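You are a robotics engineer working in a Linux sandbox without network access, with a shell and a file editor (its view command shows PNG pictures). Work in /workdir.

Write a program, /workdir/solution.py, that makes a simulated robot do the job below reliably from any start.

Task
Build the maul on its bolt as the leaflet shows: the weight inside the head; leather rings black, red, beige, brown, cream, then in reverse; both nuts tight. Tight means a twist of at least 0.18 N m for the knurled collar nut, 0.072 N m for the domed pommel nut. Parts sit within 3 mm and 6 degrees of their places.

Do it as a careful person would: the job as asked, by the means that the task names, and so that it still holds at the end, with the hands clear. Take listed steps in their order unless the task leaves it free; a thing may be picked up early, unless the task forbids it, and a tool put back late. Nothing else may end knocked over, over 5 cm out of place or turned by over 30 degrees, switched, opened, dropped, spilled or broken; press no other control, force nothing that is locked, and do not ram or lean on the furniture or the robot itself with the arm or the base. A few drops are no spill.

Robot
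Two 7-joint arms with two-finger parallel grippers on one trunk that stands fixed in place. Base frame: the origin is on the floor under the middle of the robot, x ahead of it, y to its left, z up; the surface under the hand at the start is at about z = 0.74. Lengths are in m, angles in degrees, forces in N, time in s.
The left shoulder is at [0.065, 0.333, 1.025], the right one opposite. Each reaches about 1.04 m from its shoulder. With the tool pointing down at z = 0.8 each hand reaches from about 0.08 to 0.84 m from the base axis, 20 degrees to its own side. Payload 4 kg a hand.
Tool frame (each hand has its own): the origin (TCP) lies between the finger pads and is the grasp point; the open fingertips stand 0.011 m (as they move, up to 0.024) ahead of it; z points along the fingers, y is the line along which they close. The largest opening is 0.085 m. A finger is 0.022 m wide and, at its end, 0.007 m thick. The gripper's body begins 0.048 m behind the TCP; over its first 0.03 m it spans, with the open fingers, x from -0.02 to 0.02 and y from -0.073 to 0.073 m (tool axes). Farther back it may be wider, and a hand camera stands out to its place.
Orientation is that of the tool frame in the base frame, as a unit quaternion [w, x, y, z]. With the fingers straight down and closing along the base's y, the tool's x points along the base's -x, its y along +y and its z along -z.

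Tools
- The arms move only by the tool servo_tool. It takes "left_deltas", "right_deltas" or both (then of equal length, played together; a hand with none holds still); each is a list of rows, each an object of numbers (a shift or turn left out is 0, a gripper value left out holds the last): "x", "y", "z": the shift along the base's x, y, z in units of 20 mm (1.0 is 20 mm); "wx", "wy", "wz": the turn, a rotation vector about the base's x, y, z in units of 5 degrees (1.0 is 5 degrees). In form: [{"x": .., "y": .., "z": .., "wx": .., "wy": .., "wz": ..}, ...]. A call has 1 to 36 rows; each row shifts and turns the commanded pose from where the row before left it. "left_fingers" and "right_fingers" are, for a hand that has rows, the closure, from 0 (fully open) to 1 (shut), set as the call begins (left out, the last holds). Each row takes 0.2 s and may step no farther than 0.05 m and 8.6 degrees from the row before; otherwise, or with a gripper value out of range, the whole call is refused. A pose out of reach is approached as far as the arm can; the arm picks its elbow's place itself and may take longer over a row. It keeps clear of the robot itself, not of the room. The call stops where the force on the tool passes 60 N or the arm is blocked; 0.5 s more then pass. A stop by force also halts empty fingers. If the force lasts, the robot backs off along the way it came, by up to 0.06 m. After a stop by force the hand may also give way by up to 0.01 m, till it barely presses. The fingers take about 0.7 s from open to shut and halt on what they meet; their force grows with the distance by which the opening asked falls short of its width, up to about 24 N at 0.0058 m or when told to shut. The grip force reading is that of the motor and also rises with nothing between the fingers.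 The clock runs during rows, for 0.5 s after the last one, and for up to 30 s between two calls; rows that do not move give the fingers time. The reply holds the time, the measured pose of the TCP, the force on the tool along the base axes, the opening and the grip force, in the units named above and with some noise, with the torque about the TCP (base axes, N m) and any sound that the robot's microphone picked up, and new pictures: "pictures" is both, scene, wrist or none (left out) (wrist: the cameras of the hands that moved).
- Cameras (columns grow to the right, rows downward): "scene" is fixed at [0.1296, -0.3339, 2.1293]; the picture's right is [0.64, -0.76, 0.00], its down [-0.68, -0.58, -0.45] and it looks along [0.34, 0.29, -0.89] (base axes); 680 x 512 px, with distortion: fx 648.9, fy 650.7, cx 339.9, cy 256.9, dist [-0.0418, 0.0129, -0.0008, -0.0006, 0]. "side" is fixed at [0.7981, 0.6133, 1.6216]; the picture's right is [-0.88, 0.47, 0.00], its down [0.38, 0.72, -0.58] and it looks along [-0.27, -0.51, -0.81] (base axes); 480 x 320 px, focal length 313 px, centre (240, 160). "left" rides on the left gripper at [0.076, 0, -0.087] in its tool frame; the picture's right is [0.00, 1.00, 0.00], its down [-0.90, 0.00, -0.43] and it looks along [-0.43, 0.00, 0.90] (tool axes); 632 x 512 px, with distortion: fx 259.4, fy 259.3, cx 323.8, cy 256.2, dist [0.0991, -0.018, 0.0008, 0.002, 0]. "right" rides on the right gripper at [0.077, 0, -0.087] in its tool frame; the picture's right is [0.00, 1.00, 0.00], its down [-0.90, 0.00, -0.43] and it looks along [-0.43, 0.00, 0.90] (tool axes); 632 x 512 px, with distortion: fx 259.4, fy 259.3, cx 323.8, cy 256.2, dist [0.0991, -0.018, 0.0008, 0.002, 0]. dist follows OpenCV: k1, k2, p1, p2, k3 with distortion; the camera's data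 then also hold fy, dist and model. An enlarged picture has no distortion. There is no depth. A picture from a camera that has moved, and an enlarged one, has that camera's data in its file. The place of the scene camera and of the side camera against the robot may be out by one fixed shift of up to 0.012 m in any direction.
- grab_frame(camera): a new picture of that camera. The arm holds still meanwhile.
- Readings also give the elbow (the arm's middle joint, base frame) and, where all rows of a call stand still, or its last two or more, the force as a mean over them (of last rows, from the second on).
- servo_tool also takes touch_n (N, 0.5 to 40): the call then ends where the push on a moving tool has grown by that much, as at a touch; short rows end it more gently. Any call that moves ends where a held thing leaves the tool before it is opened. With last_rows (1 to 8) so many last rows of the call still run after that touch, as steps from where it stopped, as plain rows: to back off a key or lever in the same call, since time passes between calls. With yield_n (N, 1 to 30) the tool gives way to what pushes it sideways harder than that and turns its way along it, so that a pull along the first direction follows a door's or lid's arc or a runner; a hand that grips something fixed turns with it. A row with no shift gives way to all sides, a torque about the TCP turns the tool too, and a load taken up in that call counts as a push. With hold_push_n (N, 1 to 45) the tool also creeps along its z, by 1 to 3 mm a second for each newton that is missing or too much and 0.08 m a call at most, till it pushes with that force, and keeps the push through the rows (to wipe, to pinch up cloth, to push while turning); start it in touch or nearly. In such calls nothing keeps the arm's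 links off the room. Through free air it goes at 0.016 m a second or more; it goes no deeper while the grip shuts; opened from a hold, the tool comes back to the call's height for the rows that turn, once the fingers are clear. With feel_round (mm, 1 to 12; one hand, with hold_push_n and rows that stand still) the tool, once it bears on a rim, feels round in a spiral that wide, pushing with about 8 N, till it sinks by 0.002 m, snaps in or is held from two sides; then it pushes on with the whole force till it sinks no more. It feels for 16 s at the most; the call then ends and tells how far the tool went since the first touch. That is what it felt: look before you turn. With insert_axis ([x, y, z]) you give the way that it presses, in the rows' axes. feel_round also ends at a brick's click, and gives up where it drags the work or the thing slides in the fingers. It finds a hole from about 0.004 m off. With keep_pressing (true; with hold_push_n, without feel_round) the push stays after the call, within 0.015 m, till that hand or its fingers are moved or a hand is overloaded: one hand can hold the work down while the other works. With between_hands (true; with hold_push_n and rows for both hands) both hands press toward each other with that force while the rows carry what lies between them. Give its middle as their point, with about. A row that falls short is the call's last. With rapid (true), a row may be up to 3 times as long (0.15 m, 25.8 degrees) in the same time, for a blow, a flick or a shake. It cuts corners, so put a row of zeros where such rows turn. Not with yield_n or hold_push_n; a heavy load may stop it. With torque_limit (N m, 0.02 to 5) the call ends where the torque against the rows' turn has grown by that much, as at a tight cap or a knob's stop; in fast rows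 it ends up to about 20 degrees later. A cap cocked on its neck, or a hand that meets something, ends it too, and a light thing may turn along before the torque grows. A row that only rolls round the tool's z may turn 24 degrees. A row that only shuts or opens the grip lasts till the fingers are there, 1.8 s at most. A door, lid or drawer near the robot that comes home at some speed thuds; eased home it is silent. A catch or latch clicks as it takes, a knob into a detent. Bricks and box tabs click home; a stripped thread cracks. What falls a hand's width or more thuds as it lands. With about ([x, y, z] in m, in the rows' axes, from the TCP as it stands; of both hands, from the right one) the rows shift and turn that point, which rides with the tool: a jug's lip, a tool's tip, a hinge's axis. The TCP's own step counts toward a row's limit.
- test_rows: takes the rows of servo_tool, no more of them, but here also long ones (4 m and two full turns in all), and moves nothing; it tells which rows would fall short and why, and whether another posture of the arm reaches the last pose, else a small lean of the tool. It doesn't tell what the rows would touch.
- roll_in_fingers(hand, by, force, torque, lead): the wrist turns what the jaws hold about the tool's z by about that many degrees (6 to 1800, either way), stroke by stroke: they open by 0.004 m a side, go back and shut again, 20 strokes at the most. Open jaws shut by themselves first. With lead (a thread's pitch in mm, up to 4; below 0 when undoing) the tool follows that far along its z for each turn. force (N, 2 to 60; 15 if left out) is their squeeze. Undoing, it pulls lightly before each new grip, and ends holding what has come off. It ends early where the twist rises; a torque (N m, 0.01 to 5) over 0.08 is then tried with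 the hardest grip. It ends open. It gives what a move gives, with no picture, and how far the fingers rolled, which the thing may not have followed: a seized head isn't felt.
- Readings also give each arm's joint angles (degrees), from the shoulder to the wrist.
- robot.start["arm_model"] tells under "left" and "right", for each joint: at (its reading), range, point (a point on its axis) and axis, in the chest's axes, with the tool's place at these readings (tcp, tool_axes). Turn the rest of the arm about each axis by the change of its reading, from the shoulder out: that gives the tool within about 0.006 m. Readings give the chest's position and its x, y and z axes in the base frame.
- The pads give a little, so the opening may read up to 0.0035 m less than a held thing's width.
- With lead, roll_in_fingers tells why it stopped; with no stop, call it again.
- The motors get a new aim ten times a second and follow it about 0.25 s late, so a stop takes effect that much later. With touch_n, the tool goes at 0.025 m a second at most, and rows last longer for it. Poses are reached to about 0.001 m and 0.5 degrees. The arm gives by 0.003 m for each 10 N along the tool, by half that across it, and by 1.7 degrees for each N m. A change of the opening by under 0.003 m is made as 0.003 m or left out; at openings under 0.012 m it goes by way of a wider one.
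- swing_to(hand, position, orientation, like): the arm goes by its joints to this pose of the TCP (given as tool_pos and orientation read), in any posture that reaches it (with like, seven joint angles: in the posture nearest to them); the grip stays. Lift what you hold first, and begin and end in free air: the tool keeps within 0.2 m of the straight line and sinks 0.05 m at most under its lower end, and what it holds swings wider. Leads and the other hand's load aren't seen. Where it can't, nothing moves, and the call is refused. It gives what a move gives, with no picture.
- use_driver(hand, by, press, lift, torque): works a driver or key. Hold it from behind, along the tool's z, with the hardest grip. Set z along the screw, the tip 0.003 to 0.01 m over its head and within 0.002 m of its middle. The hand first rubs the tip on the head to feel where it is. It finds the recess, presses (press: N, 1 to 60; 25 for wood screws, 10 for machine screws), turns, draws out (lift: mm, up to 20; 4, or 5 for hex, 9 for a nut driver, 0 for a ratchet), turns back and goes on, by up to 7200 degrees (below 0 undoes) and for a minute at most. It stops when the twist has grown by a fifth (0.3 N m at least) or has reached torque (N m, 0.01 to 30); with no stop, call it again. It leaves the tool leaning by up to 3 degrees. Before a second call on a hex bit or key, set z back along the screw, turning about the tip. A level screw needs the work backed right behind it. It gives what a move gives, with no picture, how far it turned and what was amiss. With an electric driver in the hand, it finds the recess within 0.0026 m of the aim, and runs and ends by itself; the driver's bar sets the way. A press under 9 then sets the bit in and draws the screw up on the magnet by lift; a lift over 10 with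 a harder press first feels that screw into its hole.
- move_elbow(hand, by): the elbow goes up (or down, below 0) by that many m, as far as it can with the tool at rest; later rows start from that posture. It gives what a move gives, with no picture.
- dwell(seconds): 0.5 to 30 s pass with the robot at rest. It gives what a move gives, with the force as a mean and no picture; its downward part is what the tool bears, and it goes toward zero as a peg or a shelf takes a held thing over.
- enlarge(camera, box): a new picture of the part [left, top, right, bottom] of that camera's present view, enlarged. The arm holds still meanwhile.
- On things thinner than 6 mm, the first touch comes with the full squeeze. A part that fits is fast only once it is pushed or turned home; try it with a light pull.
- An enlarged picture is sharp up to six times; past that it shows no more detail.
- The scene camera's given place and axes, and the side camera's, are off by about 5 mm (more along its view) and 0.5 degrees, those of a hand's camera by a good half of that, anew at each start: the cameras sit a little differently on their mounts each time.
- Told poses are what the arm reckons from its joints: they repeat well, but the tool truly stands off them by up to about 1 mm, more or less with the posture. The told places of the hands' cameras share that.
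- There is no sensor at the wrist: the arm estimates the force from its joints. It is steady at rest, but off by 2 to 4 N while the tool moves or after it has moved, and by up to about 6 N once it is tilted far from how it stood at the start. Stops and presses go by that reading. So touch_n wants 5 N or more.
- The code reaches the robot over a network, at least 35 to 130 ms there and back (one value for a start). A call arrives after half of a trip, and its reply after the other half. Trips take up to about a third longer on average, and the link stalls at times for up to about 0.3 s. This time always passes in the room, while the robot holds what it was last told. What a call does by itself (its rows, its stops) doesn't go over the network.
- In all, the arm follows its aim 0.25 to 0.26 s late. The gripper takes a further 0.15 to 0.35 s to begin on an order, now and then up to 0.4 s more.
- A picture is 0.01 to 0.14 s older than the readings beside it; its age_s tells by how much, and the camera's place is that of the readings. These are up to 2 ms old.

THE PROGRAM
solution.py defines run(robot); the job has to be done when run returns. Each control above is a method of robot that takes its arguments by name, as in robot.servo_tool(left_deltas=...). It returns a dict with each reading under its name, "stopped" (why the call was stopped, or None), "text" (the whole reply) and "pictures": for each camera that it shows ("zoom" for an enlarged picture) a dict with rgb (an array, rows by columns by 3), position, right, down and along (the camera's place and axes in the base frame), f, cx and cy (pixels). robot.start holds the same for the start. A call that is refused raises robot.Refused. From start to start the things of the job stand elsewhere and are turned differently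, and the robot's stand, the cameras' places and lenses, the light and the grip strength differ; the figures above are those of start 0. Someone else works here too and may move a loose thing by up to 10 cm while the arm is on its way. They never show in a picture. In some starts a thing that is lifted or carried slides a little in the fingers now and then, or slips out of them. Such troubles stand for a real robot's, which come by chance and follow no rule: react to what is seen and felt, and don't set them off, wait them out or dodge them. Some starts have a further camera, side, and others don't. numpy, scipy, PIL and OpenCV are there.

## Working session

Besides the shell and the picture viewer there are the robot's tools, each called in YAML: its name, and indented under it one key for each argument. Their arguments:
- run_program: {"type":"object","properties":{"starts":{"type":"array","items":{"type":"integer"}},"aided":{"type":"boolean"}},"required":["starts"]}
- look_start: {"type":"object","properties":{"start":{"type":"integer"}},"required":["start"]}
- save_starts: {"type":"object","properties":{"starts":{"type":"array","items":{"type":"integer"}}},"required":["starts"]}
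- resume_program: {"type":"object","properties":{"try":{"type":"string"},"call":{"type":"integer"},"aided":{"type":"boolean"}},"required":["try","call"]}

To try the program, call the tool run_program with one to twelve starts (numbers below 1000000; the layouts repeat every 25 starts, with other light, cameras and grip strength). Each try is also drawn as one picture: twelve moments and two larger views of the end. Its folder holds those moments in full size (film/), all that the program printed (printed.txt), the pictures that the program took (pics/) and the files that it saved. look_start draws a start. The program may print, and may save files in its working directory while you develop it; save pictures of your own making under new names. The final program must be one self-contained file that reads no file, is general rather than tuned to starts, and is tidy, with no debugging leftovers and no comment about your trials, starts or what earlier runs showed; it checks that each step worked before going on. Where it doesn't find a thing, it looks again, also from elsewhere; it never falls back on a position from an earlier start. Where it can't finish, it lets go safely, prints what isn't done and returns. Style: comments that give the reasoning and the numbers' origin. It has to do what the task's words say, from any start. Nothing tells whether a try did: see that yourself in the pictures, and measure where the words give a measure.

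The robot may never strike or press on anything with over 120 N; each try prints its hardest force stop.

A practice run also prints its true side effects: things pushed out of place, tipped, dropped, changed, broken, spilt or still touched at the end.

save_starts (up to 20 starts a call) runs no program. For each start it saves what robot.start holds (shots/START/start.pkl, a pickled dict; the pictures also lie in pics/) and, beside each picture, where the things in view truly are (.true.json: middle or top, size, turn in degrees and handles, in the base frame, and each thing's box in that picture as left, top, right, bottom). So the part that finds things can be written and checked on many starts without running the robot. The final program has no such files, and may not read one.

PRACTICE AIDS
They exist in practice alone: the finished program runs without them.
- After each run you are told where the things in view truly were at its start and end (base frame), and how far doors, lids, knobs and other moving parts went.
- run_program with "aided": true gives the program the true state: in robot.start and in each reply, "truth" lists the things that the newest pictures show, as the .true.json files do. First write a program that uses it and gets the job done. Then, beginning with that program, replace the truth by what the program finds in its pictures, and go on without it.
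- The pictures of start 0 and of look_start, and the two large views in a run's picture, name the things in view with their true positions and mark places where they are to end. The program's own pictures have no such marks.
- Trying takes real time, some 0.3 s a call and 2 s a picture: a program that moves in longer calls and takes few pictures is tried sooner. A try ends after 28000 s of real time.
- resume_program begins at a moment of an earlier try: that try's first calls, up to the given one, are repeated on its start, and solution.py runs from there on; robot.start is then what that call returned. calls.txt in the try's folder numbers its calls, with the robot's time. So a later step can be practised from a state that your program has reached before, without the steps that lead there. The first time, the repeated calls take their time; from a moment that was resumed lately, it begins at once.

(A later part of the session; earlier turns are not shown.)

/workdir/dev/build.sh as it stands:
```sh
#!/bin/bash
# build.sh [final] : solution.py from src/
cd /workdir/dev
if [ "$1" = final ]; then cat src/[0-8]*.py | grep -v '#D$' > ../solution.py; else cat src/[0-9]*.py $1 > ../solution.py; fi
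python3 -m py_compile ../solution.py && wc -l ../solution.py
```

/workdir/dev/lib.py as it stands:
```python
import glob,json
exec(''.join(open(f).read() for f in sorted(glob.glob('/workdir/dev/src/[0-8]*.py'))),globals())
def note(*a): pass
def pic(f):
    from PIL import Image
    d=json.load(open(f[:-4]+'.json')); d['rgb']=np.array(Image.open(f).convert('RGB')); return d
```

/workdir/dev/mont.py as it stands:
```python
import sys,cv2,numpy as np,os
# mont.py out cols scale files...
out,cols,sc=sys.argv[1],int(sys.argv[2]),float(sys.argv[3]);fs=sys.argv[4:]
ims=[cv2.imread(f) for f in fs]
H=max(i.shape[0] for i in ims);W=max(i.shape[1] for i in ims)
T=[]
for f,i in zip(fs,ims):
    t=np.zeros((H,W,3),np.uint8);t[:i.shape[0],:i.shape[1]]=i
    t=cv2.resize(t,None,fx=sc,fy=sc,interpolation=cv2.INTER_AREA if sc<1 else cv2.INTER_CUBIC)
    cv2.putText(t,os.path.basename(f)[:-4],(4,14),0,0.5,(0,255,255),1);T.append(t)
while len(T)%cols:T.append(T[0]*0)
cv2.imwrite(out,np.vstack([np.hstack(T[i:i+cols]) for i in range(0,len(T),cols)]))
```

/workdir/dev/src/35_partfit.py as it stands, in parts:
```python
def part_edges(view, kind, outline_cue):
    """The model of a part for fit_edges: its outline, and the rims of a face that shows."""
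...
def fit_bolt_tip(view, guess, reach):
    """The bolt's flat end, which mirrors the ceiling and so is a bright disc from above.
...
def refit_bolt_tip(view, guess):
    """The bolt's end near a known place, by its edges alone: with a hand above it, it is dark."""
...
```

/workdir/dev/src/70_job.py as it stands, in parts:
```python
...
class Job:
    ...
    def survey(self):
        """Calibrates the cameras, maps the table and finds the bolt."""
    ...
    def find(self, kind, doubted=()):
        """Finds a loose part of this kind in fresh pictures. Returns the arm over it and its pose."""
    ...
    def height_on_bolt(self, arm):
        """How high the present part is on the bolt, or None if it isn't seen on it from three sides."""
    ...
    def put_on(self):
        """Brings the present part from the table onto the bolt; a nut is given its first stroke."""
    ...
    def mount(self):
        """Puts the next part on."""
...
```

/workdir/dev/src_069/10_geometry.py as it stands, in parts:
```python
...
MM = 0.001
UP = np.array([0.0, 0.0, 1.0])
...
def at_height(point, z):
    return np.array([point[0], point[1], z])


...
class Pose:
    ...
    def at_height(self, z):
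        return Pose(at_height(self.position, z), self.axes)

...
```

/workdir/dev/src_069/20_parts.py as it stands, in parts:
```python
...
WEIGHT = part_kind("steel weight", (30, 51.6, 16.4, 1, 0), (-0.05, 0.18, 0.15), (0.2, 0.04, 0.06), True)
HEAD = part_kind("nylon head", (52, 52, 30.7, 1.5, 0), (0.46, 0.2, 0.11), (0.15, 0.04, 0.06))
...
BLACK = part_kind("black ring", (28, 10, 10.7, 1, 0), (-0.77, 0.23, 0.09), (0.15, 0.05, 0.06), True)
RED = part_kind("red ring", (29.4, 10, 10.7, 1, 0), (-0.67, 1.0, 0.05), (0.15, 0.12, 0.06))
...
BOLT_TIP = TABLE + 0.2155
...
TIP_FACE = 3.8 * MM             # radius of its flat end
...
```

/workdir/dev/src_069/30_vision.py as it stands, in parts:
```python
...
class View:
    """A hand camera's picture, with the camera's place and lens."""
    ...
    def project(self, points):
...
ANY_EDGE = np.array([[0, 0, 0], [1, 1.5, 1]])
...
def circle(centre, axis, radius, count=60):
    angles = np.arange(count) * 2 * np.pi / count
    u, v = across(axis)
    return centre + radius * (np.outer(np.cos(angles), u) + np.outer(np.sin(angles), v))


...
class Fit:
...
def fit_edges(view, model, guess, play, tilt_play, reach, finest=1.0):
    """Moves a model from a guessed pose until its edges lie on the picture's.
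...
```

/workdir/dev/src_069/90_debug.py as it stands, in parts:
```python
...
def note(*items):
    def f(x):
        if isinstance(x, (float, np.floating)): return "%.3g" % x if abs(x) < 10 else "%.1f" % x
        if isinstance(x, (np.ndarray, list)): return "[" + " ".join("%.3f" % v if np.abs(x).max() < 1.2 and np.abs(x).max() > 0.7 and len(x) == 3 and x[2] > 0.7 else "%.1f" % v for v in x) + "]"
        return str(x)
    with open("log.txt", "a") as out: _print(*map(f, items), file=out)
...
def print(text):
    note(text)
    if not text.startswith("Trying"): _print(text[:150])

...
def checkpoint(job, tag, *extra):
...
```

run_program:
  starts: [50001,50102,50204,50306,50408,50509,50612,50715,50818,50922,51023,51124]

```text
start 50001: the program ran to its end; ended at 1719 s after 996 calls; force stops 0; side effects: none; picture: runs/072_start50001/film.png
truly, at the start (base frame, m): brass head plate middle [0.625, 0.375, 0.759], turned -90.0 degrees; nylon head middle [0.734, 0.385, 0.774], turned -5.0 degrees; brass head plate middle [0.715, 0.295, 0.759], turned -90.0 degrees; steel weight middle [0.726, 0.188, 0.774], turned -1.0 degrees; black leather ring middle [0.484, -0.122, 0.751], turned -131.0 degrees; red leather ring middle [0.457, 0.331, 0.745], turned -33.0 degrees; beige leather ring middle [0.659, -0.129, 0.753], turned -95.0 degrees; brown leather ring middle [0.652, 0.255, 0.753], turned -137.0 degrees; cream leather ring middle [0.646, -0.253, 0.753], turned -41.0 degrees; cream leather ring middle [0.537, 0.403, 0.753], turned -61.0 degrees; brown leather ring middle [0.492, -0.362, 0.751], turned 125.0 degrees; beige leather ring middle [0.619, -0.367, 0.751], turned -148.0 degrees; red leather ring middle [0.333, -0.101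, 0.745], turned -67.0 degrees; black leather ring middle [0.375, 0.375, 0.745], turned -39.0 degrees; butt washer middle [0.625, -0.315, 0.758], turned -90.0 degrees; knurled collar nut middle [0.571, 0.171, 0.754], turned -89.0 degrees
truly, at the end (base frame, m): brass head plate middle [0.625, 0.03, 0.825], turned -122.0 degrees; nylon head middle [0.625, 0.03, 0.796], turned -40.0 degrees; brass head plate middle [0.625, 0.03, 0.767], turned -116.0 degrees; steel weight middle [0.625, 0.03, 0.796], turned -20.0 degrees; black leather ring middle [0.625, 0.03, 0.934], turned 95.0 degrees; red leather ring middle [0.625, 0.03, 0.855], turned -6.0 degrees; beige leather ring middle [0.625, 0.03, 0.915], turned -79.0 degrees; brown leather ring middle [0.625, 0.03, 0.875], turned -165.0 degrees; cream leather ring middle [0.625, 0.03, 0.885], turned -9.0 degrees; cream leather ring middle [0.625, 0.03, 0.895], turned -106.0 degrees; brown leather ring middle [0.625, 0.03, 0.905], turned -126.0 degrees; beige leather ring middle [0.625, 0.029, 0.865], turned -58.0 degrees; red leather ring middle [0.625, 0.03, 0.924], turned -165.0 degrees; black leather ring middle [0.625, 0.03, 0.845], turned -152.0 degrees; butt washer middle [0.625, 0.029, 0.942], turned -79.0 degrees; knurled collar nut middle [0.625, 0.03, 0.834], turned -110.0 degrees
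The maul is built and both nuts are tight.

start 50102: the program ran to its end; ended at 1636 s after 965 calls; force stops 0; side effects: none; picture: runs/072_start50102/film.png
truly, at the start (base frame, m): brass head plate middle [0.625, 0.258, 0.759], turned -87.0 degrees; nylon head middle [0.735, 0.265, 0.774], turned -121.0 degrees; brass head plate middle [0.718, 0.182, 0.759], turned -87.0 degrees; steel weight middle [0.568, 0.162, 0.774], turned 112.0 degrees; black leather ring middle [0.506, -0.467, 0.753], turned -18.0 degrees; red leather ring middle [0.495, 0.254, 0.753], turned 148.0 degrees; beige leather ring middle [0.663, -0.28, 0.753], turned -57.0 degrees; brown leather ring middle [0.604, 0.104, 0.753], turned 152.0 degrees; cream leather ring middle [0.599, -0.351, 0.753], turned -101.0 degrees; cream leather ring middle [0.488, 0.114, 0.75], turned -88.0 degrees; brown leather ring middle [0.37, -0.248, 0.745], turned -128.0 degrees; beige leather ring middle [0.73, -0.331, 0.753], turned 64.0 degrees; red leather ring middle [0.505, -0.236, 0.753], turned -143.0 degrees; black leather ring middle [0.444, 0.172, 0.745], turned 166.0 degrees; butt washer middle [0.62, -0.427, 0.758], turned -84.0 degrees; knurled collar nut middle [0.737, 0.067, 0.754], turned -4.0 degrees
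truly, at the end (base frame, m): brass head plate middle [0.625, -0.071, 0.825], turned -121.0 degrees; nylon head middle [0.625, -0.071, 0.796], turned -156.0 degrees; brass head plate middle [0.625, -0.07, 0.767], turned -128.0 degrees; steel weight middle [0.625, -0.071, 0.796], turned 93.0 degrees; black leather ring middle [0.625, -0.071, 0.935], turned -52.0 degrees; red leather ring middle [0.625, -0.07, 0.855], turned 43.0 degrees; beige leather ring middle [0.625, -0.07, 0.865], turned -13.0 degrees; brown leather ring middle [0.624, -0.07, 0.875], turned 131.0 degrees; cream leather ring middle [0.625, -0.07, 0.885], turned -82.0 degrees; cream leather ring middle [0.625, -0.071, 0.895], turned -1.0 degrees; brown leather ring middle [0.625, -0.07, 0.905], turned -54.0 degrees; beige leather ring middle [0.625, -0.071, 0.915], turned 76.0 degrees; red leather ring middle [0.625, -0.071, 0.925], turned 170.0 degrees; black leather ring middle [0.625, -0.071, 0.845], turned -135.0 degrees; butt washer middle [0.625, -0.07, 0.942], turned -69.0 degrees; knurled collar nut middle [0.625, -0.07, 0.834], turned -25.0 degrees
The maul is built and both nuts are tight.

start 50204: the program ran to its end; ended at 1643 s after 1010 calls; force stops 0; side effects: none; picture: runs/072_start50204/film.png
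truly, at the start (base frame, m): brass head plate middle [0.725, 0.275, 0.759], turned -90.0 degrees; nylon head middle [0.815, 0.275, 0.774], turned -90.0 degrees; brass head plate middle [0.815, 0.195, 0.759], turned -90.0 degrees; steel weight middle [0.747, 0.136, 0.774], turned -19.0 degrees; black leather ring middle [0.594, -0.208, 0.751], turned 72.0 degrees; red leather ring middle [0.621, 0.312, 0.753], turned -79.0 degrees; beige leather ring middle [0.729, -0.366, 0.753], turned 176.0 degrees; brown leather ring middle [0.689, 0.123, 0.753], turned 37.0 degrees; cream leather ring middle [0.661, -0.444, 0.753], turned -131.0 degrees; cream leather ring middle [0.66, 0.198, 0.753], turned 93.0 degrees; brown leather ring middle [0.656, -0.386, 0.753], turned 87.0 degrees; beige leather ring middle [0.753, -0.205, 0.751], turned -29.0 degrees; red leather ring middle [0.529, -0.261, 0.745], turned -149.0 degrees; black leather ring middle [0.522, 0.124, 0.745], turned 40.0 degrees; butt washer middle [0.725, -0.415, 0.758], turned -90.0 degrees; knurled collar nut middle [0.725, 0.195, 0.754], turned -90.0 degrees
truly, at the end (base frame, m): brass head plate middle [0.725, -0.07, 0.767], turned -118.0 degrees; nylon head middle [0.726, -0.071, 0.796], turned -118.0 degrees; brass head plate middle [0.726, -0.07, 0.825], turned -117.0 degrees; steel weight middle [0.725, -0.07, 0.796], turned -38.0 degrees; black leather ring middle [0.725, -0.07, 0.934], turned -20.0 degrees; red leather ring middle [0.725, -0.07, 0.855], turned -115.0 degrees; beige leather ring middle [0.725, -0.07, 0.915], turned 29.0 degrees; brown leather ring middle [0.725, -0.07, 0.875], turned 15.0 degrees; cream leather ring middle [0.725, -0.07, 0.895], turned -70.0 degrees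; cream leather ring middle [0.725, -0.07, 0.885], turned 62.0 degrees; brown leather ring middle [0.725, -0.07, 0.905], turned 102.0 degrees; beige leather ring middle [0.725, -0.07, 0.865], turned -64.0 degrees; red leather ring middle [0.725, -0.07, 0.924], turned -97.0 degrees; black leather ring middle [0.725, -0.07, 0.845], turned 29.0 degrees; butt washer middle [0.725, -0.07, 0.942], turned -81.0 degrees; knurled collar nut middle [0.725, -0.07, 0.834], turned -124.0 degrees
Trying again: the beige ring is no longer where it was.
Trying again: the beige ring slipped out of the fingers.
Trying again: the right arm did not get to where it was sent.
Trying again: the beige ring slipped out of the fingers.
Trying again: the pommel nut slipped out of the fingers.
The maul is built and both nuts are tight.

start 50306: the program ran to its end; ended at 1730 s after 1033 calls; force stops 0; side effects: none; picture: runs/072_start50306/film.png
truly, at the start (base frame, m): brass head plate middle [0.625, 0.325, 0.759], turned -90.0 degrees; nylon head middle [0.715, 0.325, 0.774], turned -90.0 degrees; brass head plate middle [0.715, 0.245, 0.759], turned -90.0 degrees; steel weight middle [0.57, 0.155, 0.774], turned 65.0 degrees; black leather ring middle [0.412, -0.362, 0.745], turned 12.0 degrees; red leather ring middle [0.371, 0.161, 0.745], turned 148.0 degrees; beige leather ring middle [0.622, -0.181, 0.753], turned 38.0 degrees; brown leather ring middle [0.668, 0.122, 0.753], turned 146.0 degrees; cream leather ring middle [0.684, -0.321, 0.753], turned 71.0 degrees; cream leather ring middle [0.536, 0.281, 0.753], turned -135.0 degrees; brown leather ring middle [0.519, -0.308, 0.753], turned -102.0 degrees; beige leather ring middle [0.717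, -0.384, 0.753], turned -121.0 degrees; red leather ring middle [0.541, -0.374, 0.753], turned -20.0 degrees; black leather ring middle [0.353, 0.272, 0.745], turned 118.0 degrees; butt washer middle [0.629, -0.362, 0.758], turned -89.0 degrees; knurled collar nut middle [0.583, 0.225, 0.754], turned -84.0 degrees
truly, at the end (base frame, m): brass head plate middle [0.625, -0.02, 0.825], turned -122.0 degrees; nylon head middle [0.625, -0.021, 0.796], turned -27.0 degrees; brass head plate middle [0.625, -0.02, 0.767], turned -133.0 degrees; steel weight middle [0.625, -0.021, 0.796], turned 47.0 degrees; black leather ring middle [0.625, -0.02, 0.934], turned -40.0 degrees; red leather ring middle [0.625, -0.02, 0.855], turned -141.0 degrees; beige leather ring middle [0.625, -0.02, 0.915], turned 52.0 degrees; brown leather ring middle [0.625, -0.02, 0.875], turned 144.0 degrees; cream leather ring middle [0.625, -0.02, 0.895], turned 139.0 degrees; cream leather ring middle [0.625, -0.02, 0.885], turned -166.0 degrees; brown leather ring middle [0.625, -0.02, 0.905], turned -68.0 degrees; beige leather ring middle [0.625, -0.02, 0.865], turned -91.0 degrees; red leather ring middle [0.625, -0.02, 0.925], turned 63.0 degrees; black leather ring middle [0.625, -0.02, 0.845], turned 173.0 degrees; butt washer middle [0.625, -0.02, 0.942], turned -68.0 degrees; knurled collar nut middle [0.625, -0.02, 0.834], turned -111.0 degrees
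Trying again: the nylon head slipped out of the fingers.
Trying again: the nylon head slipped out of the fingers.
Trying again: the beige ring slipped out of the fingers.
Trying again: the pommel nut slipped out of the fingers.
Trying again: the right arm did not get to where it was sent.
The maul is built and both nuts are tight.

start 50408: the program ran to its end; ended at 1721 s after 969 calls; force stops 0; side effects: none; picture: runs/072_start50408/film.png
truly, at the start (base frame, m): brass head plate middle [0.628, 0.326, 0.759], turned -90.0 degrees; nylon head middle [0.698, 0.311, 0.774], turned 90.0 degrees; brass head plate middle [0.718, 0.247, 0.759], turned -90.0 degrees; steel weight middle [0.729, 0.138, 0.774], turned 13.0 degrees; black leather ring middle [0.484, -0.308, 0.75], turned -27.0 degrees; red leather ring middle [0.49, 0.129, 0.752], turned 151.0 degrees; beige leather ring middle [0.717, -0.283, 0.753], turned 19.0 degrees; brown leather ring middle [0.608, 0.134, 0.753], turned 92.0 degrees; cream leather ring middle [0.617, -0.175, 0.753], turned -78.0 degrees; cream leather ring middle [0.449, 0.333, 0.745], turned 56.0 degrees; brown leather ring middle [0.553, -0.405, 0.753], turned -57.0 degrees; beige leather ring middle [0.637, -0.311, 0.753], turned 45.0 degrees; red leather ring middle [0.393, -0.368, 0.745], turned -39.0 degrees; black leather ring middle [0.417, 0.169, 0.745], turned -163.0 degrees; butt washer middle [0.626, -0.375, 0.758], turned -90.0 degrees; knurled collar nut middle [0.644, 0.224, 0.754], turned -126.0 degrees
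truly, at the end (base frame, m): brass head plate middle [0.625, -0.02, 0.767], turned -123.0 degrees; nylon head middle [0.625, -0.021, 0.796], turned 57.0 degrees; brass head plate middle [0.625, -0.021, 0.825], turned -118.0 degrees; steel weight middle [0.625, -0.021, 0.796], turned -6.0 degrees; black leather ring middle [0.625, -0.02, 0.934], turned -13.0 degrees; red leather ring middle [0.625, -0.02, 0.925], turned -103.0 degrees; beige leather ring middle [0.625, -0.02, 0.865], turned 36.0 degrees; brown leather ring middle [0.625, -0.02, 0.905], turned 69.0 degrees; cream leather ring middle [0.625, -0.02, 0.895], turned -75.0 degrees; cream leather ring middle [0.625, -0.02, 0.885], turned -46.0 degrees; brown leather ring middle [0.625, -0.02, 0.875], turned 31.0 degrees; beige leather ring middle [0.625, -0.02, 0.915], turned 59.0 degrees; red leather ring middle [0.625, -0.02, 0.855], turned -83.0 degrees; black leather ring middle [0.625, -0.02, 0.845], turned 127.0 degrees; butt washer middle [0.625, -0.02, 0.942], turned -70.0 degrees; knurled collar nut middle [0.625, -0.02, 0.834], turned -157.0 degrees
The maul is built and both nuts are tight.

start 50509: the program ran to its end; ended at 2080 s after 1250 calls; force stops 0; side effects: none; picture: runs/072_start50509/film.png
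truly, at the start (base frame, m): brass head plate middle [0.625, 0.375, 0.759], turned -90.0 degrees; nylon head middle [0.746, 0.365, 0.774], turned 17.0 degrees; brass head plate middle [0.715, 0.295, 0.759], turned -90.0 degrees; steel weight middle [0.642, 0.187, 0.774], turned -85.0 degrees; black leather ring middle [0.5, -0.2, 0.753], turned 105.0 degrees; red leather ring middle [0.47, 0.307, 0.745], turned 24.0 degrees; beige leather ring middle [0.702, -0.328, 0.753], turned -7.0 degrees; brown leather ring middle [0.723, 0.162, 0.75], turned 158.0 degrees; cream leather ring middle [0.65, -0.203, 0.753], turned 92.0 degrees; cream leather ring middle [0.418, 0.18, 0.745], turned -170.0 degrees; brown leather ring middle [0.551, -0.314, 0.753], turned -107.0 degrees; beige leather ring middle [0.561, -0.157, 0.753], turned 146.0 degrees; red leather ring middle [0.445, -0.269, 0.745], turned -38.0 degrees; black leather ring middle [0.559, 0.411, 0.753], turned 83.0 degrees; butt washer middle [0.625, -0.315, 0.758], turned -90.0 degrees; knurled collar nut middle [0.617, 0.235, 0.754], turned -73.0 degrees
truly, at the end (base frame, m): brass head plate middle [0.625, 0.03, 0.767], turned 116.0 degrees; nylon head middle [0.625, 0.03, 0.796], turned -16.0 degrees; brass head plate middle [0.625, 0.03, 0.825], turned -115.0 degrees; steel weight middle [0.625, 0.029, 0.796], turned -131.0 degrees; black leather ring middle [0.625, 0.03, 0.934], turned 42.0 degrees; red leather ring middle [0.625, 0.03, 0.924], turned -96.0 degrees; beige leather ring middle [0.625, 0.03, 0.915], turned 10.0 degrees; brown leather ring middle [0.625, 0.03, 0.905], turned 177.0 degrees; cream leather ring middle [0.625, 0.03, 0.885], turned 103.0 degrees; cream leather ring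 middle [0.625, 0.03, 0.895], turned 59.0 degrees; brown leather ring middle [0.625, 0.03, 0.875], turned -89.0 degrees; beige leather ring middle [0.625, 0.03, 0.865], turned 152.0 degrees; black leather ring middle [0.625, 0.03, 0.845], turned 44.0 degrees; butt washer middle [0.625, 0.03, 0.942], turned -81.0 degrees; knurled collar nut middle [0.625, 0.03, 0.834], turned -103.0 degrees; domed pommel nut middle [0.625, 0.03, 0.954], turned 20.0 degrees
Trying again: there is no room for a close look at the brass plate.
Trying again: the cream ring slipped out of the fingers.
Trying again: the fingers shut to 0.0 mm on the beige ring.
Trying again: there was no room round the red ring.
Trying again: there was no room round the red ring.
Trying again: the red ring slipped out of the fingers.
The maul is built and both nuts are tight.

start 50612: the program ran to its end; ended at 1749 s after 1017 calls; force stops 0; side effects: none; picture: runs/072_start50612/film.png
truly, at the start (base frame, m): brass head plate middle [0.625, 0.325, 0.759], turned -90.0 degrees; nylon head middle [0.752, 0.377, 0.771], turned -2.0 degrees; brass head plate middle [0.715, 0.245, 0.759], turned -90.0 degrees; steel weight middle [0.708, 0.087, 0.755], turned 179.0 degrees; black leather ring middle [0.384, -0.277, 0.745], turned 93.0 degrees; red leather ring middle [0.522, 0.307, 0.753], turned -133.0 degrees; beige leather ring middle [0.703, -0.182, 0.753], turned 157.0 degrees; brown leather ring middle [0.638, 0.138, 0.753], turned 134.0 degrees; cream leather ring middle [0.648, -0.171, 0.753], turned 0.0 degrees; cream leather ring middle [0.449, 0.243, 0.745], turned -84.0 degrees; brown leather ring middle [0.479, -0.165, 0.75], turned 51.0 degrees; beige leather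 ring middle [0.567, -0.351, 0.753], turned -154.0 degrees; red leather ring middle [0.486, -0.244, 0.752], turned 67.0 degrees; black leather ring middle [0.493, 0.164, 0.753], turned 99.0 degrees; butt washer middle [0.625, -0.365, 0.758], turned -90.0 degrees; knurled collar nut middle [0.626, 0.266, 0.754], turned -116.0 degrees
truly, at the end (base frame, m): brass head plate middle [0.624, -0.02, 0.767], turned 160.0 degrees; nylon head middle [0.625, -0.02, 0.796], turned -85.0 degrees; brass head plate middle [0.625, -0.021, 0.825], turned -118.0 degrees; black leather ring middle [0.624, -0.02, 0.934], turned 21.0 degrees; red leather ring middle [0.624, -0.02, 0.855], turned 135.0 degrees; beige leather ring middle [0.625, -0.02, 0.865], turned -179.0 degrees; brown leather ring middle [0.624, -0.02, 0.875], turned 113.0 degrees; cream leather ring middle [0.624, -0.02, 0.895], turned 18.0 degrees; cream leather ring middle [0.624, -0.02, 0.885], turned -172.0 degrees; brown leather ring middle [0.624, -0.02, 0.905], turned -67.0 degrees; beige leather ring middle [0.624, -0.02, 0.915], turned 164.0 degrees; red leather ring middle [0.624, -0.02, 0.924], turned -12.0 degrees; black leather ring middle [0.624, -0.02, 0.845], turned 80.0 degrees; butt washer middle [0.624, -0.02, 0.942], turned -75.0 degrees; knurled collar nut middle [0.625, -0.02, 0.834], turned -174.0 degrees; domed pommel nut middle [0.625, -0.02, 0.954], turned 31.0 degrees
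The maul is built and both nuts are tight.

start 50715: the program ran to its end; ended at 1136 s after 677 calls; force stops 0; side effects: none; picture: runs/072_start50715/film.png
truly, at the start (base frame, m): brass head plate middle [0.675, 0.225, 0.759], turned -90.0 degrees; nylon head middle [0.824, 0.269, 0.771], turned 159.0 degrees; brass head plate middle [0.765, 0.145, 0.759], turned -90.0 degrees; steel weight middle [0.722, -0.015, 0.755], turned -176.0 degrees; black leather ring middle [0.416, -0.304, 0.745], turned -130.0 degrees; red leather ring middle [0.598, 0.032, 0.753], turned -101.0 degrees; beige leather ring middle [0.788, -0.296, 0.753], turned 89.0 degrees; brown leather ring middle [0.787, 0.054, 0.753], turned -91.0 degrees; cream leather ring middle [0.678, -0.427, 0.753], turned 144.0 degrees; cream leather ring middle [0.46, 0.085, 0.745], turned -175.0 degrees; brown leather ring middle [0.48, -0.258, 0.745], turned -31.0 degrees; beige leather ring middle [0.623, -0.279, 0.753], turned -30.0 degrees; red leather ring middle [0.408, -0.396, 0.745], turned 165.0 degrees; black leather ring middle [0.579, 0.139, 0.753], turned -118.0 degrees; butt washer middle [0.682, -0.484, 0.758], turned -90.0 degrees; knurled collar nut middle [0.646, 0.152, 0.754], turned -86.0 degrees
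truly, at the end (base frame, m): brass head plate middle [0.675, -0.12, 0.825], turned -122.0 degrees; nylon head middle [0.675, -0.12, 0.796], turned 95.0 degrees; brass head plate middle [0.675, -0.121, 0.767], turned -117.0 degrees; steel weight middle [0.675, -0.12, 0.796], turned 42.0 degrees; black leather ring middle [0.675, -0.12, 0.845], turned 170.0 degrees; red leather ring middle [0.598, 0.032, 0.753], turned -101.0 degrees; beige leather ring middle [0.788, -0.296, 0.753], turned 89.0 degrees; brown leather ring middle [0.787, 0.054, 0.753], turned -91.0 degrees; cream leather ring middle [0.678, -0.427, 0.753], turned 144.0 degrees; cream leather ring middle [0.46, 0.085, 0.745], turned -175.0 degrees; brown leather ring middle [0.48, -0.258, 0.745], turned -31.0 degrees; beige leather ring middle [0.623, -0.279, 0.753], turned -30.0 degrees; red leather ring middle [0.675, -0.121, 0.855], turned 109.0 degrees; black leather ring middle [0.579, 0.139, 0.753], turned -118.0 degrees; butt washer middle [0.682, -0.484, 0.758], turned -90.0 degrees; knurled collar nut middle [0.675, -0.12, 0.834], turned -113.0 degrees
Stopped: the red ring would not go on. Not done: red ring, beige ring, brown ring, cream ring, cream ring, brown ring, beige ring, red ring, black ring, butt washer, pommel nut.

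start 50818: the program ran to its end; ended at 1788 s after 1052 calls; force stops 0; side effects: none; picture: runs/072_start50818/film.png
truly, at the start (base frame, m): brass head plate middle [0.625, 0.434, 0.759], turned -87.0 degrees; nylon head middle [0.771, 0.44, 0.772], turned 10.0 degrees; brass head plate middle [0.719, 0.358, 0.759], turned -87.0 degrees; steel weight middle [0.627, 0.186, 0.755], turned -177.0 degrees; black leather ring middle [0.485, -0.19, 0.751], turned -62.0 degrees; red leather ring middle [0.441, 0.393, 0.745], turned 16.0 degrees; beige leather ring middle [0.765, -0.28, 0.751], turned -116.0 degrees; brown leather ring middle [0.633, 0.318, 0.753], turned -102.0 degrees; cream leather ring middle [0.732, -0.218, 0.753], turned 159.0 degrees; cream leather ring middle [0.55, 0.48, 0.751], turned -172.0 degrees; brown leather ring middle [0.375, -0.068, 0.745], turned 94.0 degrees; beige leather ring middle [0.614, -0.055, 0.751], turned 101.0 degrees; red leather ring middle [0.516, -0.132, 0.753], turned -68.0 degrees; black leather ring middle [0.441, 0.211, 0.745], turned -41.0 degrees; butt washer middle [0.625, -0.265, 0.758], turned -90.0 degrees; knurled collar nut middle [0.703, 0.241, 0.754], turned -127.0 degrees
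truly, at the end (base frame, m): brass head plate middle [0.625, 0.08, 0.767], turned -125.0 degrees; nylon head middle [0.625, 0.08, 0.796], turned -21.0 degrees; brass head plate middle [0.626, 0.08, 0.825], turned -148.0 degrees; steel weight middle [0.625, 0.08, 0.796], turned -127.0 degrees; black leather ring middle [0.625, 0.08, 0.934], turned 168.0 degrees; red leather ring middle [0.625, 0.08, 0.855], turned 36.0 degrees; beige leather ring middle [0.625, 0.08, 0.865], turned -88.0 degrees; brown leather ring middle [0.625, 0.079, 0.905], turned -139.0 degrees; cream leather ring middle [0.625, 0.08, 0.895], turned -154.0 degrees; cream leather ring middle [0.625, 0.08, 0.885], turned 91.0 degrees; brown leather ring middle [0.625, 0.08, 0.875], turned 5.0 degrees; beige leather ring middle [0.625, 0.079, 0.915], turned 55.0 degrees; red leather ring middle [0.625, 0.08, 0.924], turned -80.0 degrees; black leather ring middle [0.625, 0.08, 0.845], turned -110.0 degrees; butt washer middle [0.625, 0.08, 0.942], turned -85.0 degrees; knurled collar nut middle [0.625, 0.08, 0.834], turned -152.0 degrees
Trying again: the fingers met something beside the steel weight.
Trying again: the brass plate slipped out of the fingers.
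Trying again: the brass plate slipped out of the fingers.
Trying again: the collar nut slipped out of the fingers.
Trying again: the cream ring slipped out of the fingers.
Trying again: the beige ring slipped out of the fingers.
The maul is built and both nuts are tight.

start 50922: the program ran to its end; ended at 1796 s after 1037 calls; force stops 0; side effects: none; picture: runs/072_start50922/film.png
truly, at the start (base frame, m): brass head plate middle [0.625, 0.325, 0.759], turned -90.0 degrees; nylon head middle [0.698, 0.386, 0.771], turned 175.0 degrees; brass head plate middle [0.715, 0.245, 0.759], turned -90.0 degrees; steel weight middle [0.685, 0.184, 0.774], turned 59.0 degrees; black leather ring middle [0.439, -0.245, 0.745], turned 58.0 degrees; red leather ring middle [0.377, 0.131, 0.745], turned -28.0 degrees; beige leather ring middle [0.591, -0.312, 0.753], turned 145.0 degrees; brown leather ring middle [0.623, 0.238, 0.753], turned -120.0 degrees; cream leather ring middle [0.691, -0.376, 0.753], turned -31.0 degrees; cream leather ring middle [0.333, 0.195, 0.745], turned 76.0 degrees; brown leather ring middle [0.38, -0.258, 0.745], turned -87.0 degrees; beige leather ring middle [0.612, -0.189, 0.753], turned 44.0 degrees; red leather ring middle [0.486, -0.186, 0.751], turned -156.0 degrees; black leather ring middle [0.396, 0.348, 0.745], turned -28.0 degrees; butt washer middle [0.625, -0.365, 0.758], turned -90.0 degrees; knurled collar nut middle [0.621, 0.111, 0.751], turned 109.0 degrees
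truly, at the end (base frame, m): brass head plate middle [0.625, -0.02, 0.767], turned -123.0 degrees; nylon head middle [0.625, -0.02, 0.796], turned 154.0 degrees; brass head plate middle [0.625, -0.02, 0.825], turned -118.0 degrees; steel weight middle [0.625, -0.02, 0.796], turned 36.0 degrees; black leather ring middle [0.625, -0.02, 0.845], turned -54.0 degrees; red leather ring middle [0.625, -0.02, 0.855], turned -92.0 degrees; beige leather ring middle [0.625, -0.02, 0.915], turned 157.0 degrees; brown leather ring middle [0.625, -0.02, 0.875], turned -151.0 degrees; cream leather ring middle [0.625, -0.02, 0.885], turned -23.0 degrees; cream leather ring middle [0.626, -0.02, 0.895], turned 135.0 degrees; brown leather ring middle [0.625, -0.02, 0.905], turned -155.0 degrees; beige leather ring middle [0.625, -0.02, 0.865], turned 51.0 degrees; red leather ring middle [0.625, -0.02, 0.924], turned -102.0 degrees; black leather ring middle [0.625, -0.02, 0.934], turned -151.0 degrees; butt washer middle [0.625, -0.02, 0.942], turned -90.0 degrees; knurled collar nut middle [0.625, -0.02, 0.834], turned 119.0 degrees
Trying again: the nylon head slipped out of the fingers.
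The maul is built and both nuts are tight.

start 51023: the program ran to its end; ended at 1697 s after 999 calls; force stops 0; side effects: none; picture: runs/072_start51023/film.png
truly, at the start (base frame, m): brass head plate middle [0.675, 0.375, 0.759], turned -90.0 degrees; nylon head middle [0.765, 0.375, 0.774], turned -90.0 degrees; brass head plate middle [0.765, 0.295, 0.759], turned -90.0 degrees; steel weight middle [0.802, 0.198, 0.774], turned 53.0 degrees; black leather ring middle [0.551, -0.281, 0.753], turned 13.0 degrees; red leather ring middle [0.499, 0.17, 0.745], turned -68.0 degrees; beige leather ring middle [0.753, -0.181, 0.753], turned -57.0 degrees; brown leather ring middle [0.675, 0.215, 0.753], turned -90.0 degrees; cream leather ring middle [0.691, -0.247, 0.753], turned -117.0 degrees; cream leather ring middle [0.604, 0.181, 0.753], turned 129.0 degrees; brown leather ring middle [0.537, -0.196, 0.751], turned -114.0 degrees; beige leather ring middle [0.617, -0.359, 0.753], turned 91.0 degrees; red leather ring middle [0.484, -0.125, 0.745], turned -159.0 degrees; black leather ring middle [0.533, 0.354, 0.75], turned -113.0 degrees; butt washer middle [0.68, -0.324, 0.758], turned -89.0 degrees; knurled collar nut middle [0.626, 0.277, 0.754], turned -103.0 degrees
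truly, at the end (base frame, m): brass head plate middle [0.675, 0.03, 0.825], turned -127.0 degrees; nylon head middle [0.675, 0.03, 0.796], turned -127.0 degrees; brass head plate middle [0.675, 0.029, 0.767], turned -130.0 degrees; steel weight middle [0.675, 0.03, 0.796], turned 34.0 degrees; black leather ring middle [0.675, 0.03, 0.845], turned 88.0 degrees; red leather ring middle [0.675, 0.03, 0.855], turned -144.0 degrees; beige leather ring middle [0.675, 0.03, 0.865], turned -49.0 degrees; brown leather ring middle [0.675, 0.03, 0.875], turned -119.0 degrees; cream leather ring middle [0.675, 0.03, 0.895], turned -111.0 degrees; cream leather ring middle [0.675, 0.03, 0.885], turned 103.0 degrees; brown leather ring middle [0.675, 0.03, 0.905], turned 119.0 degrees; beige leather ring middle [0.675, 0.03, 0.915], turned 103.0 degrees; red leather ring middle [0.675, 0.03, 0.925], turned -118.0 degrees; black leather ring middle [0.675, 0.03, 0.934], turned -121.0 degrees; butt washer middle [0.675, 0.03, 0.942], turned -87.0 degrees; knurled collar nut middle [0.675, 0.03, 0.834], turned -130.0 degrees
Trying again: the nylon head is no longer where it was.
The maul is built and both nuts are tight.

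start 51124: the program ran to its end; ended at 1590 s after 971 calls; force stops 0; side effects: none; picture: runs/072_start51124/film.png
truly, at the start (base frame, m): brass head plate middle [0.625, 0.225, 0.759], turned -90.0 degrees; nylon head middle [0.771, 0.221, 0.772], turned 133.0 degrees; brass head plate middle [0.715, 0.145, 0.759], turned -90.0 degrees; steel weight middle [0.739, 0.058, 0.774], turned 122.0 degrees; black leather ring middle [0.55, -0.502, 0.753], turned 118.0 degrees; red leather ring middle [0.319, 0.215, 0.745], turned -4.0 degrees; beige leather ring middle [0.769, -0.437, 0.75], turned -51.0 degrees; brown leather ring middle [0.664, 0.027, 0.753], turned -34.0 degrees; cream leather ring middle [0.658, -0.31, 0.753], turned -53.0 degrees; cream leather ring middle [0.393, 0.04, 0.745], turned 136.0 degrees; brown leather ring middle [0.418, -0.33, 0.745], turned 56.0 degrees; beige leather ring middle [0.604, -0.393, 0.753], turned -92.0 degrees; red leather ring middle [0.364, -0.42, 0.745], turned -35.0 degrees; black leather ring middle [0.546, 0.24, 0.753], turned 101.0 degrees; butt washer middle [0.625, -0.465, 0.758], turned -90.0 degrees; knurled collar nut middle [0.631, 0.117, 0.754], turned 173.0 degrees
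truly, at the end (base frame, m): brass head plate middle [0.625, -0.12, 0.825], turned -124.0 degrees; nylon head middle [0.626, -0.12, 0.796], turned 92.0 degrees; brass head plate middle [0.625, -0.12, 0.767], turned -119.0 degrees; steel weight middle [0.626, -0.12, 0.796], turned 102.0 degrees; black leather ring middle [0.625, -0.12, 0.845], turned 154.0 degrees; red leather ring middle [0.625, -0.12, 0.925], turned -120.0 degrees; beige leather ring middle [0.625, -0.12, 0.915], turned -39.0 degrees; brown leather ring middle [0.625, -0.12, 0.875], turned -52.0 degrees; cream leather ring middle [0.625, -0.12, 0.895], turned -43.0 degrees; cream leather ring middle [0.625, -0.12, 0.885], turned -153.0 degrees; brown leather ring middle [0.625, -0.12, 0.905], turned -8.0 degrees; beige leather ring middle [0.625, -0.12, 0.865], turned -67.0 degrees; red leather ring middle [0.624, -0.12, 0.855], turned 76.0 degrees; black leather ring middle [0.625, -0.12, 0.934], turned 137.0 degrees; butt washer middle [0.625, -0.12, 0.942], turned -74.0 degrees; knurled collar nut middle [0.625, -0.12, 0.834], turned 146.0 degrees
Trying again: the black ring slipped out of the fingers.
The maul is built and both nuts are tight.
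```

```bash
cd /workdir; md5sum solution.py; ls runs/072_start50715/pics | grep png | tail -32 | tr '\n' ' '; echo; sed -n 455,500p runs/072_start50715/calls.txt | tr '\n' ';'; python3 dev/mont.py view/m.png 3 0.7 $(ls runs/072_start50715/pics/*zoom.png | tail -21 | sed -n '1,4p;10p;21p')
```

```text
29a5346ad3aca96411be126cad1e7dc4  solution.py
481_right.png 482_zoom.png 486_zoom.png 488_zoom.png 494_zoom.png 499_zoom.png 506_zoom.png 510_right.png 511_zoom.png 516_zoom.png 520_zoom.png 527_zoom.png 533_zoom.png 539_zoom.png 549_zoom.png 559_zoom.png 570_zoom.png 580_zoom.png 590_zoom.png 601_zoom.png 611_zoom.png 621_zoom.png 631_zoom.png 642_zoom.png 652_zoom.png 662_zoom.png 673_zoom.png 683_zoom.png 693_zoom.png 703_zoom.png 714_zoom.png 724_zoom.png 
455 787.1 s servo_tool;456 789.6 s swing_to;457 791.1 s servo_tool;458 791.2 s grab_frame;459 791.5 s enlarge;460 794.0 s servo_tool;461 801.2 s swing_to;462 803.5 s servo_tool;463 803.6 s enlarge;464 805.8 s servo_tool;465 808.0 s swing_to;466 810.4 s servo_tool;467 810.4 s enlarge;468 813.0 s servo_tool;469 824.6 s swing_to;470 827.1 s servo_tool;471 829.5 s servo_tool;472 831.1 s servo_tool;473 832.7 s servo_tool;474 832.7 s enlarge;475 835.3 s servo_tool;476 842.5 s swing_to;477 843.5 s servo_tool;478 844.3 s servo_tool;479 844.4 s enlarge;480 846.0 s servo_tool;481 847.7 s servo_tool;482 852.3 s servo_tool;483 853.9 s servo_tool;484 855.9 s servo_tool;485 856.0 s enlarge;486 857.2 s servo_tool;487 858.8 s servo_tool;488 860.1 s swing_to;489 861.7 s servo_tool;490 863.1 s servo_tool;491 864.7 s servo_tool;492 865.9 s servo_tool;493 867.3 s servo_tool;494 869.3 s servo_tool;495 869.4 s enlarge;496 870.6 s servo_tool;497 872.7 s servo_tool;498 874.9 s swing_to;499 876.5 s servo_tool;500 878.2 s servo_tool;
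```

View /workdir/view/m.png

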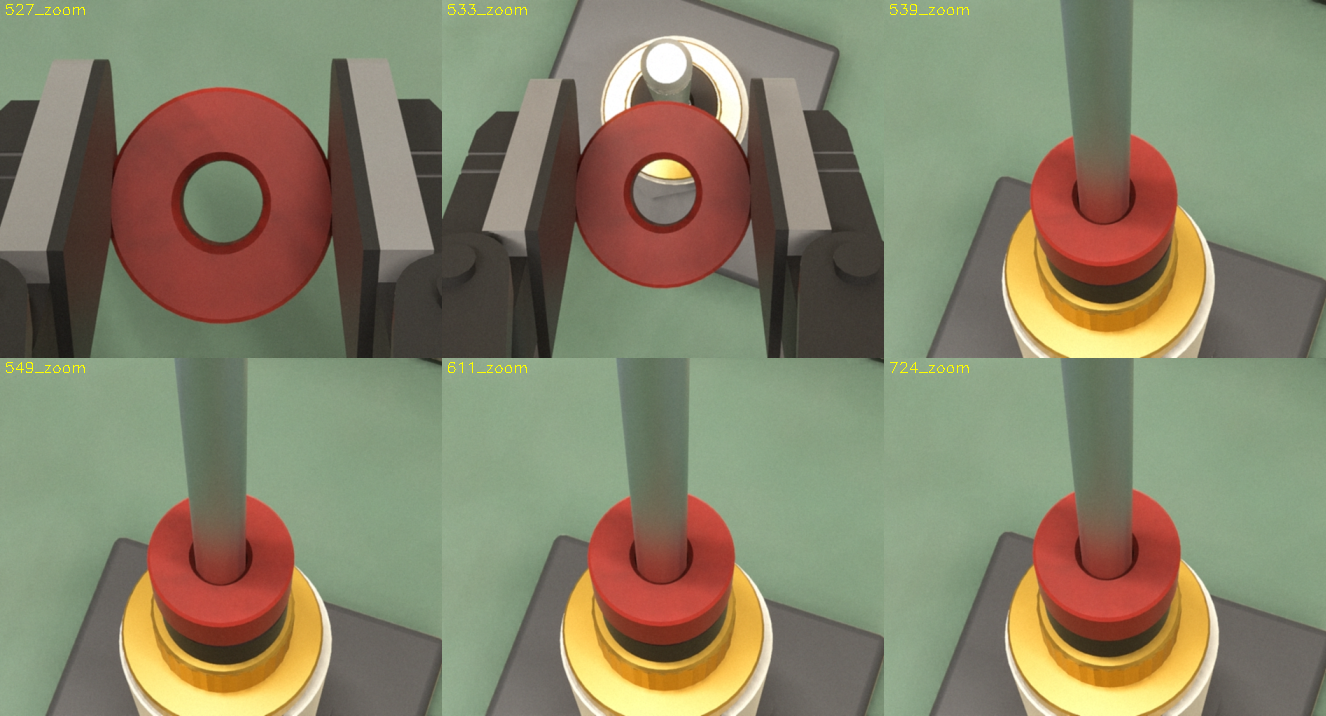

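```bash
cd /workdir/dev; cat > t33.py <<'E'
from lib import *
R='/workdir/runs/072_start50715/pics/'
tip0=np.array([0.675,-0.12,BOLT_TIP]); tiles=[]
for n in (499,533):
    v=View(pic(R+f'{n}_zoom.png'))
    g=fit_bolt_tip(v,tip0,0.012)
    print(n,'eye',v.eye.round(4),'disc',((g.centre-tip0)*1000).round(1),round(g.score,2))
    for d in ([0,0,0],[1,0,0],[-1,0,0],[0,1,0],[0,-1,0]):
        e=refit_bolt_tip(v,g.centre+np.array(d)*MM); print('   refit',d,((e.centre-tip0)*1000).round(1),round(e.score,2))
    im=cv2.imread(R+f'{n}_zoom.png'); c=v.project(g.centre).astype(int)
    im=cv2.resize(im,None,fx=3,fy=3)
    for p in v.project(circle(e.centre,UP,TIP_FACE,24)): cv2.circle(im,tuple((p*3+1).astype(int)),2,(0,0,255),-1)
    tiles.append(im[max(c[1]*3-200,0):max(c[1]*3-200,0)+450,c[0]*3-225:c[0]*3+225])
    if n==499: T=refit_bolt_tip(v,g.centre).centre
for n,kind,seat in ((506,BLACK,0.845),(539,RED,0.855),(549,RED,0.855),(724,RED,0.855)):
    v=View(pic(R+f'{n}_zoom.png'))
    fits=[fit_edges(v,part_edges(v,kind,ANY_EDGE),Fit(at_height(T,z),UP),[0.7*MM,0.7*MM,1.5*MM],1,0.8*MM) for z in seat+np.arange(-2,30,2)*MM]
    print(n,'eye',v.eye.round(4),[(round((f.centre[2]-seat)*1000,1),round(f.score,2)) for f in fits[:8]])
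    f=max(fits,key=lambda f:f.score); im=cv2.imread(R+f'{n}_zoom.png')
    for p in v.project(part_edges(v,kind,ANY_EDGE)(f.centre,f.axis)[0]): cv2.circle(im,tuple(p.astype(int)),1,(255,255,0),-1)
    if n==539: tiles.append(im[30:480,90:540])
cv2.imwrite('/workdir/view/m.png',np.hstack(tiles))
E
OMP_NUM_THREADS=1 python3 t33.py; cd ../runs; grep -h "^on bolt" 067_*/log.txt | tr -d '[]' | awk '{b=int(($5+10)*2)/2-10; c[b]++} END{for(k in c) print k, c[k]}' | sort -n | tr '\n' ';'
```

```text
499 eye [ 0.6552 -0.1265  1.1094] disc [0.8 4.  0. ] 0.85
   refit [0, 0, 0] [0.8 4.  0. ] 0.8
   refit [1, 0, 0] [0.8 4.  0. ] 0.8
   refit [-1, 0, 0] [0.8 4.  0. ] 0.8
   refit [0, 1, 0] [0.8 4.  0. ] 0.8
   refit [0, -1, 0] [0.8 4.  0. ] 0.8
533 eye [ 0.657  -0.1252  1.1102] disc [1.1 4.1 0. ] 0.83
   refit [0, 0, 0] [1.1 4.1 0. ] 0.8
   refit [1, 0, 0] [1.1 4.1 0. ] 0.8
   refit [-1, 0, 0] [1.1 4.1 0. ] 0.8
   refit [0, 1, 0] [1.1 4.1 0. ] 0.8
   refit [0, -1, 0] [1.1 4.1 0. ] 0.8
506 eye [ 0.5945 -0.1479  1.0048] [(np.float64(-1.5), np.float64(0.25)), (np.float64(2.0), np.float64(0.62)), (np.float64(2.5), np.float64(0.62)), (np.float64(3.0), np.float64(0.61)), (np.float64(3.5), np.float64(0.59)), (np.float64(8.1), np.float64(0.15)), (np.float64(10.4), np.float64(0.21)), (np.float64(11.7), np.float64(0.22))]
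539 eye [ 0.5934 -0.1474  1.0145] [(np.float64(-1.5), np.float64(0.18)), (np.float64(2.4), np.float64(0.65)), (np.float64(2.9), np.float64(0.65)), (np.float64(3.3), np.float64(0.64)), (np.float64(3.8), np.float64(0.61)), (np.float64(7.4), np.float64(0.18)), (np.float64(10.9), np.float64(0.25)), (np.float64(12.0), np.float64(0.24))]
549 eye [ 0.5938 -0.1479  1.0148] [(np.float64(-2.5), np.float64(0.17)), (np.float64(2.7), np.float64(0.65)), (np.float64(3.2), np.float64(0.64)), (np.float64(3.7), np.float64(0.62)), (np.float64(4.2), np.float64(0.59)), (np.float64(4.6), np.float64(0.55)), (np.float64(9.6), np.float64(0.16)), (np.float64(12.5), np.float64(0.24))]
724 eye [ 0.5942 -0.1478  1.0145] [(np.float64(-1.9), np.float64(0.18)), (np.float64(2.4), np.float64(0.64)), (np.float64(2.8), np.float64(0.64)), (np.float64(3.3), np.float64(0.62)), (np.float64(3.8), np.float64(0.59)), (np.float64(4.4), np.float64(0.55)), (np.float64(11.0), np.float64(0.25)), (np.float64(12.0), np.float64(0.25))]
-1.5 2;-1 16;-0.5 54;0 77;0.5 40;1 10;1.5 4;2 1;8.5 1;9 2;9.5 4;10 5;11 1;11.5 6;12 4;12.5 1;
```

View /workdir/view/m.png

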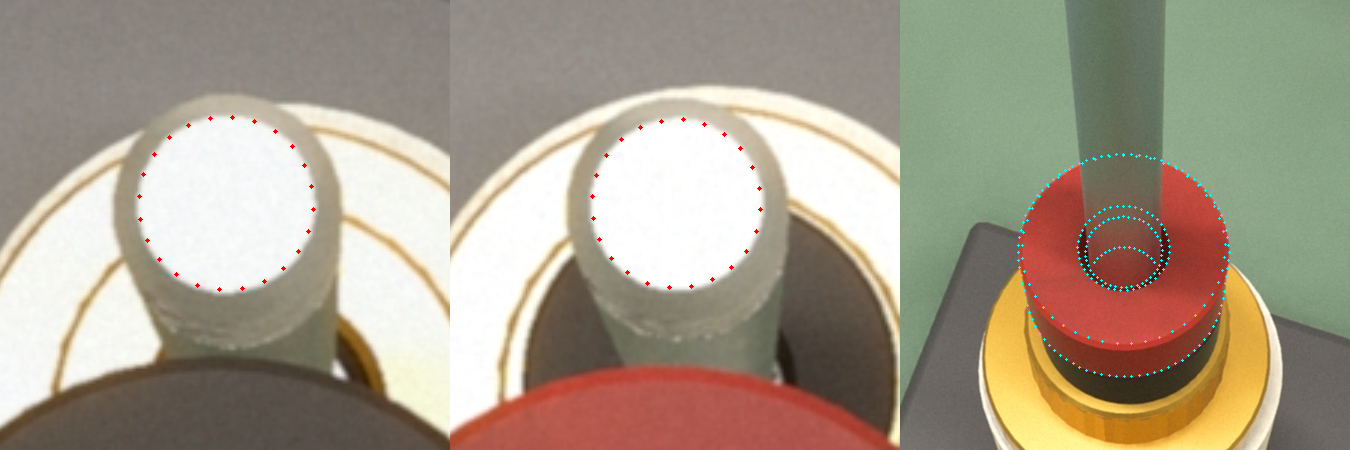

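```bash
cd /workdir/dev; cp -r src src_072; cat > x21.py <<'E'

def run(robot):
    job = Job(robot)
    job.survey()
    note("offsets", job.left.offset*1000, job.right.offset*1000, "tips", job.tips[job.left]*1000, job.tips[job.right]*1000)
    for kind in (HEAD, WEIGHT): job.find(kind)
    while job.step < 6:
        note("=====", job.step, job.kind.name); checkpoint(job, "step")
        job.mount(); job.step += 1
    checkpoint(job, "step")
    job.hint = None; job.failed, job.threading, job.new_top = [], None, None
    job.put_on()
    note("tips", job.tips[job.left]*1000, job.tips[job.right]*1000)
    checkpoint(job, "on")
    job.height_on_bolt(job.threading)
    note([ (t["name"], t["centre"]) for t in TRUTH if "red" in t["name"]].__repr__())
E
./build.sh x21.py
```

```text
1913 ../solution.py
```

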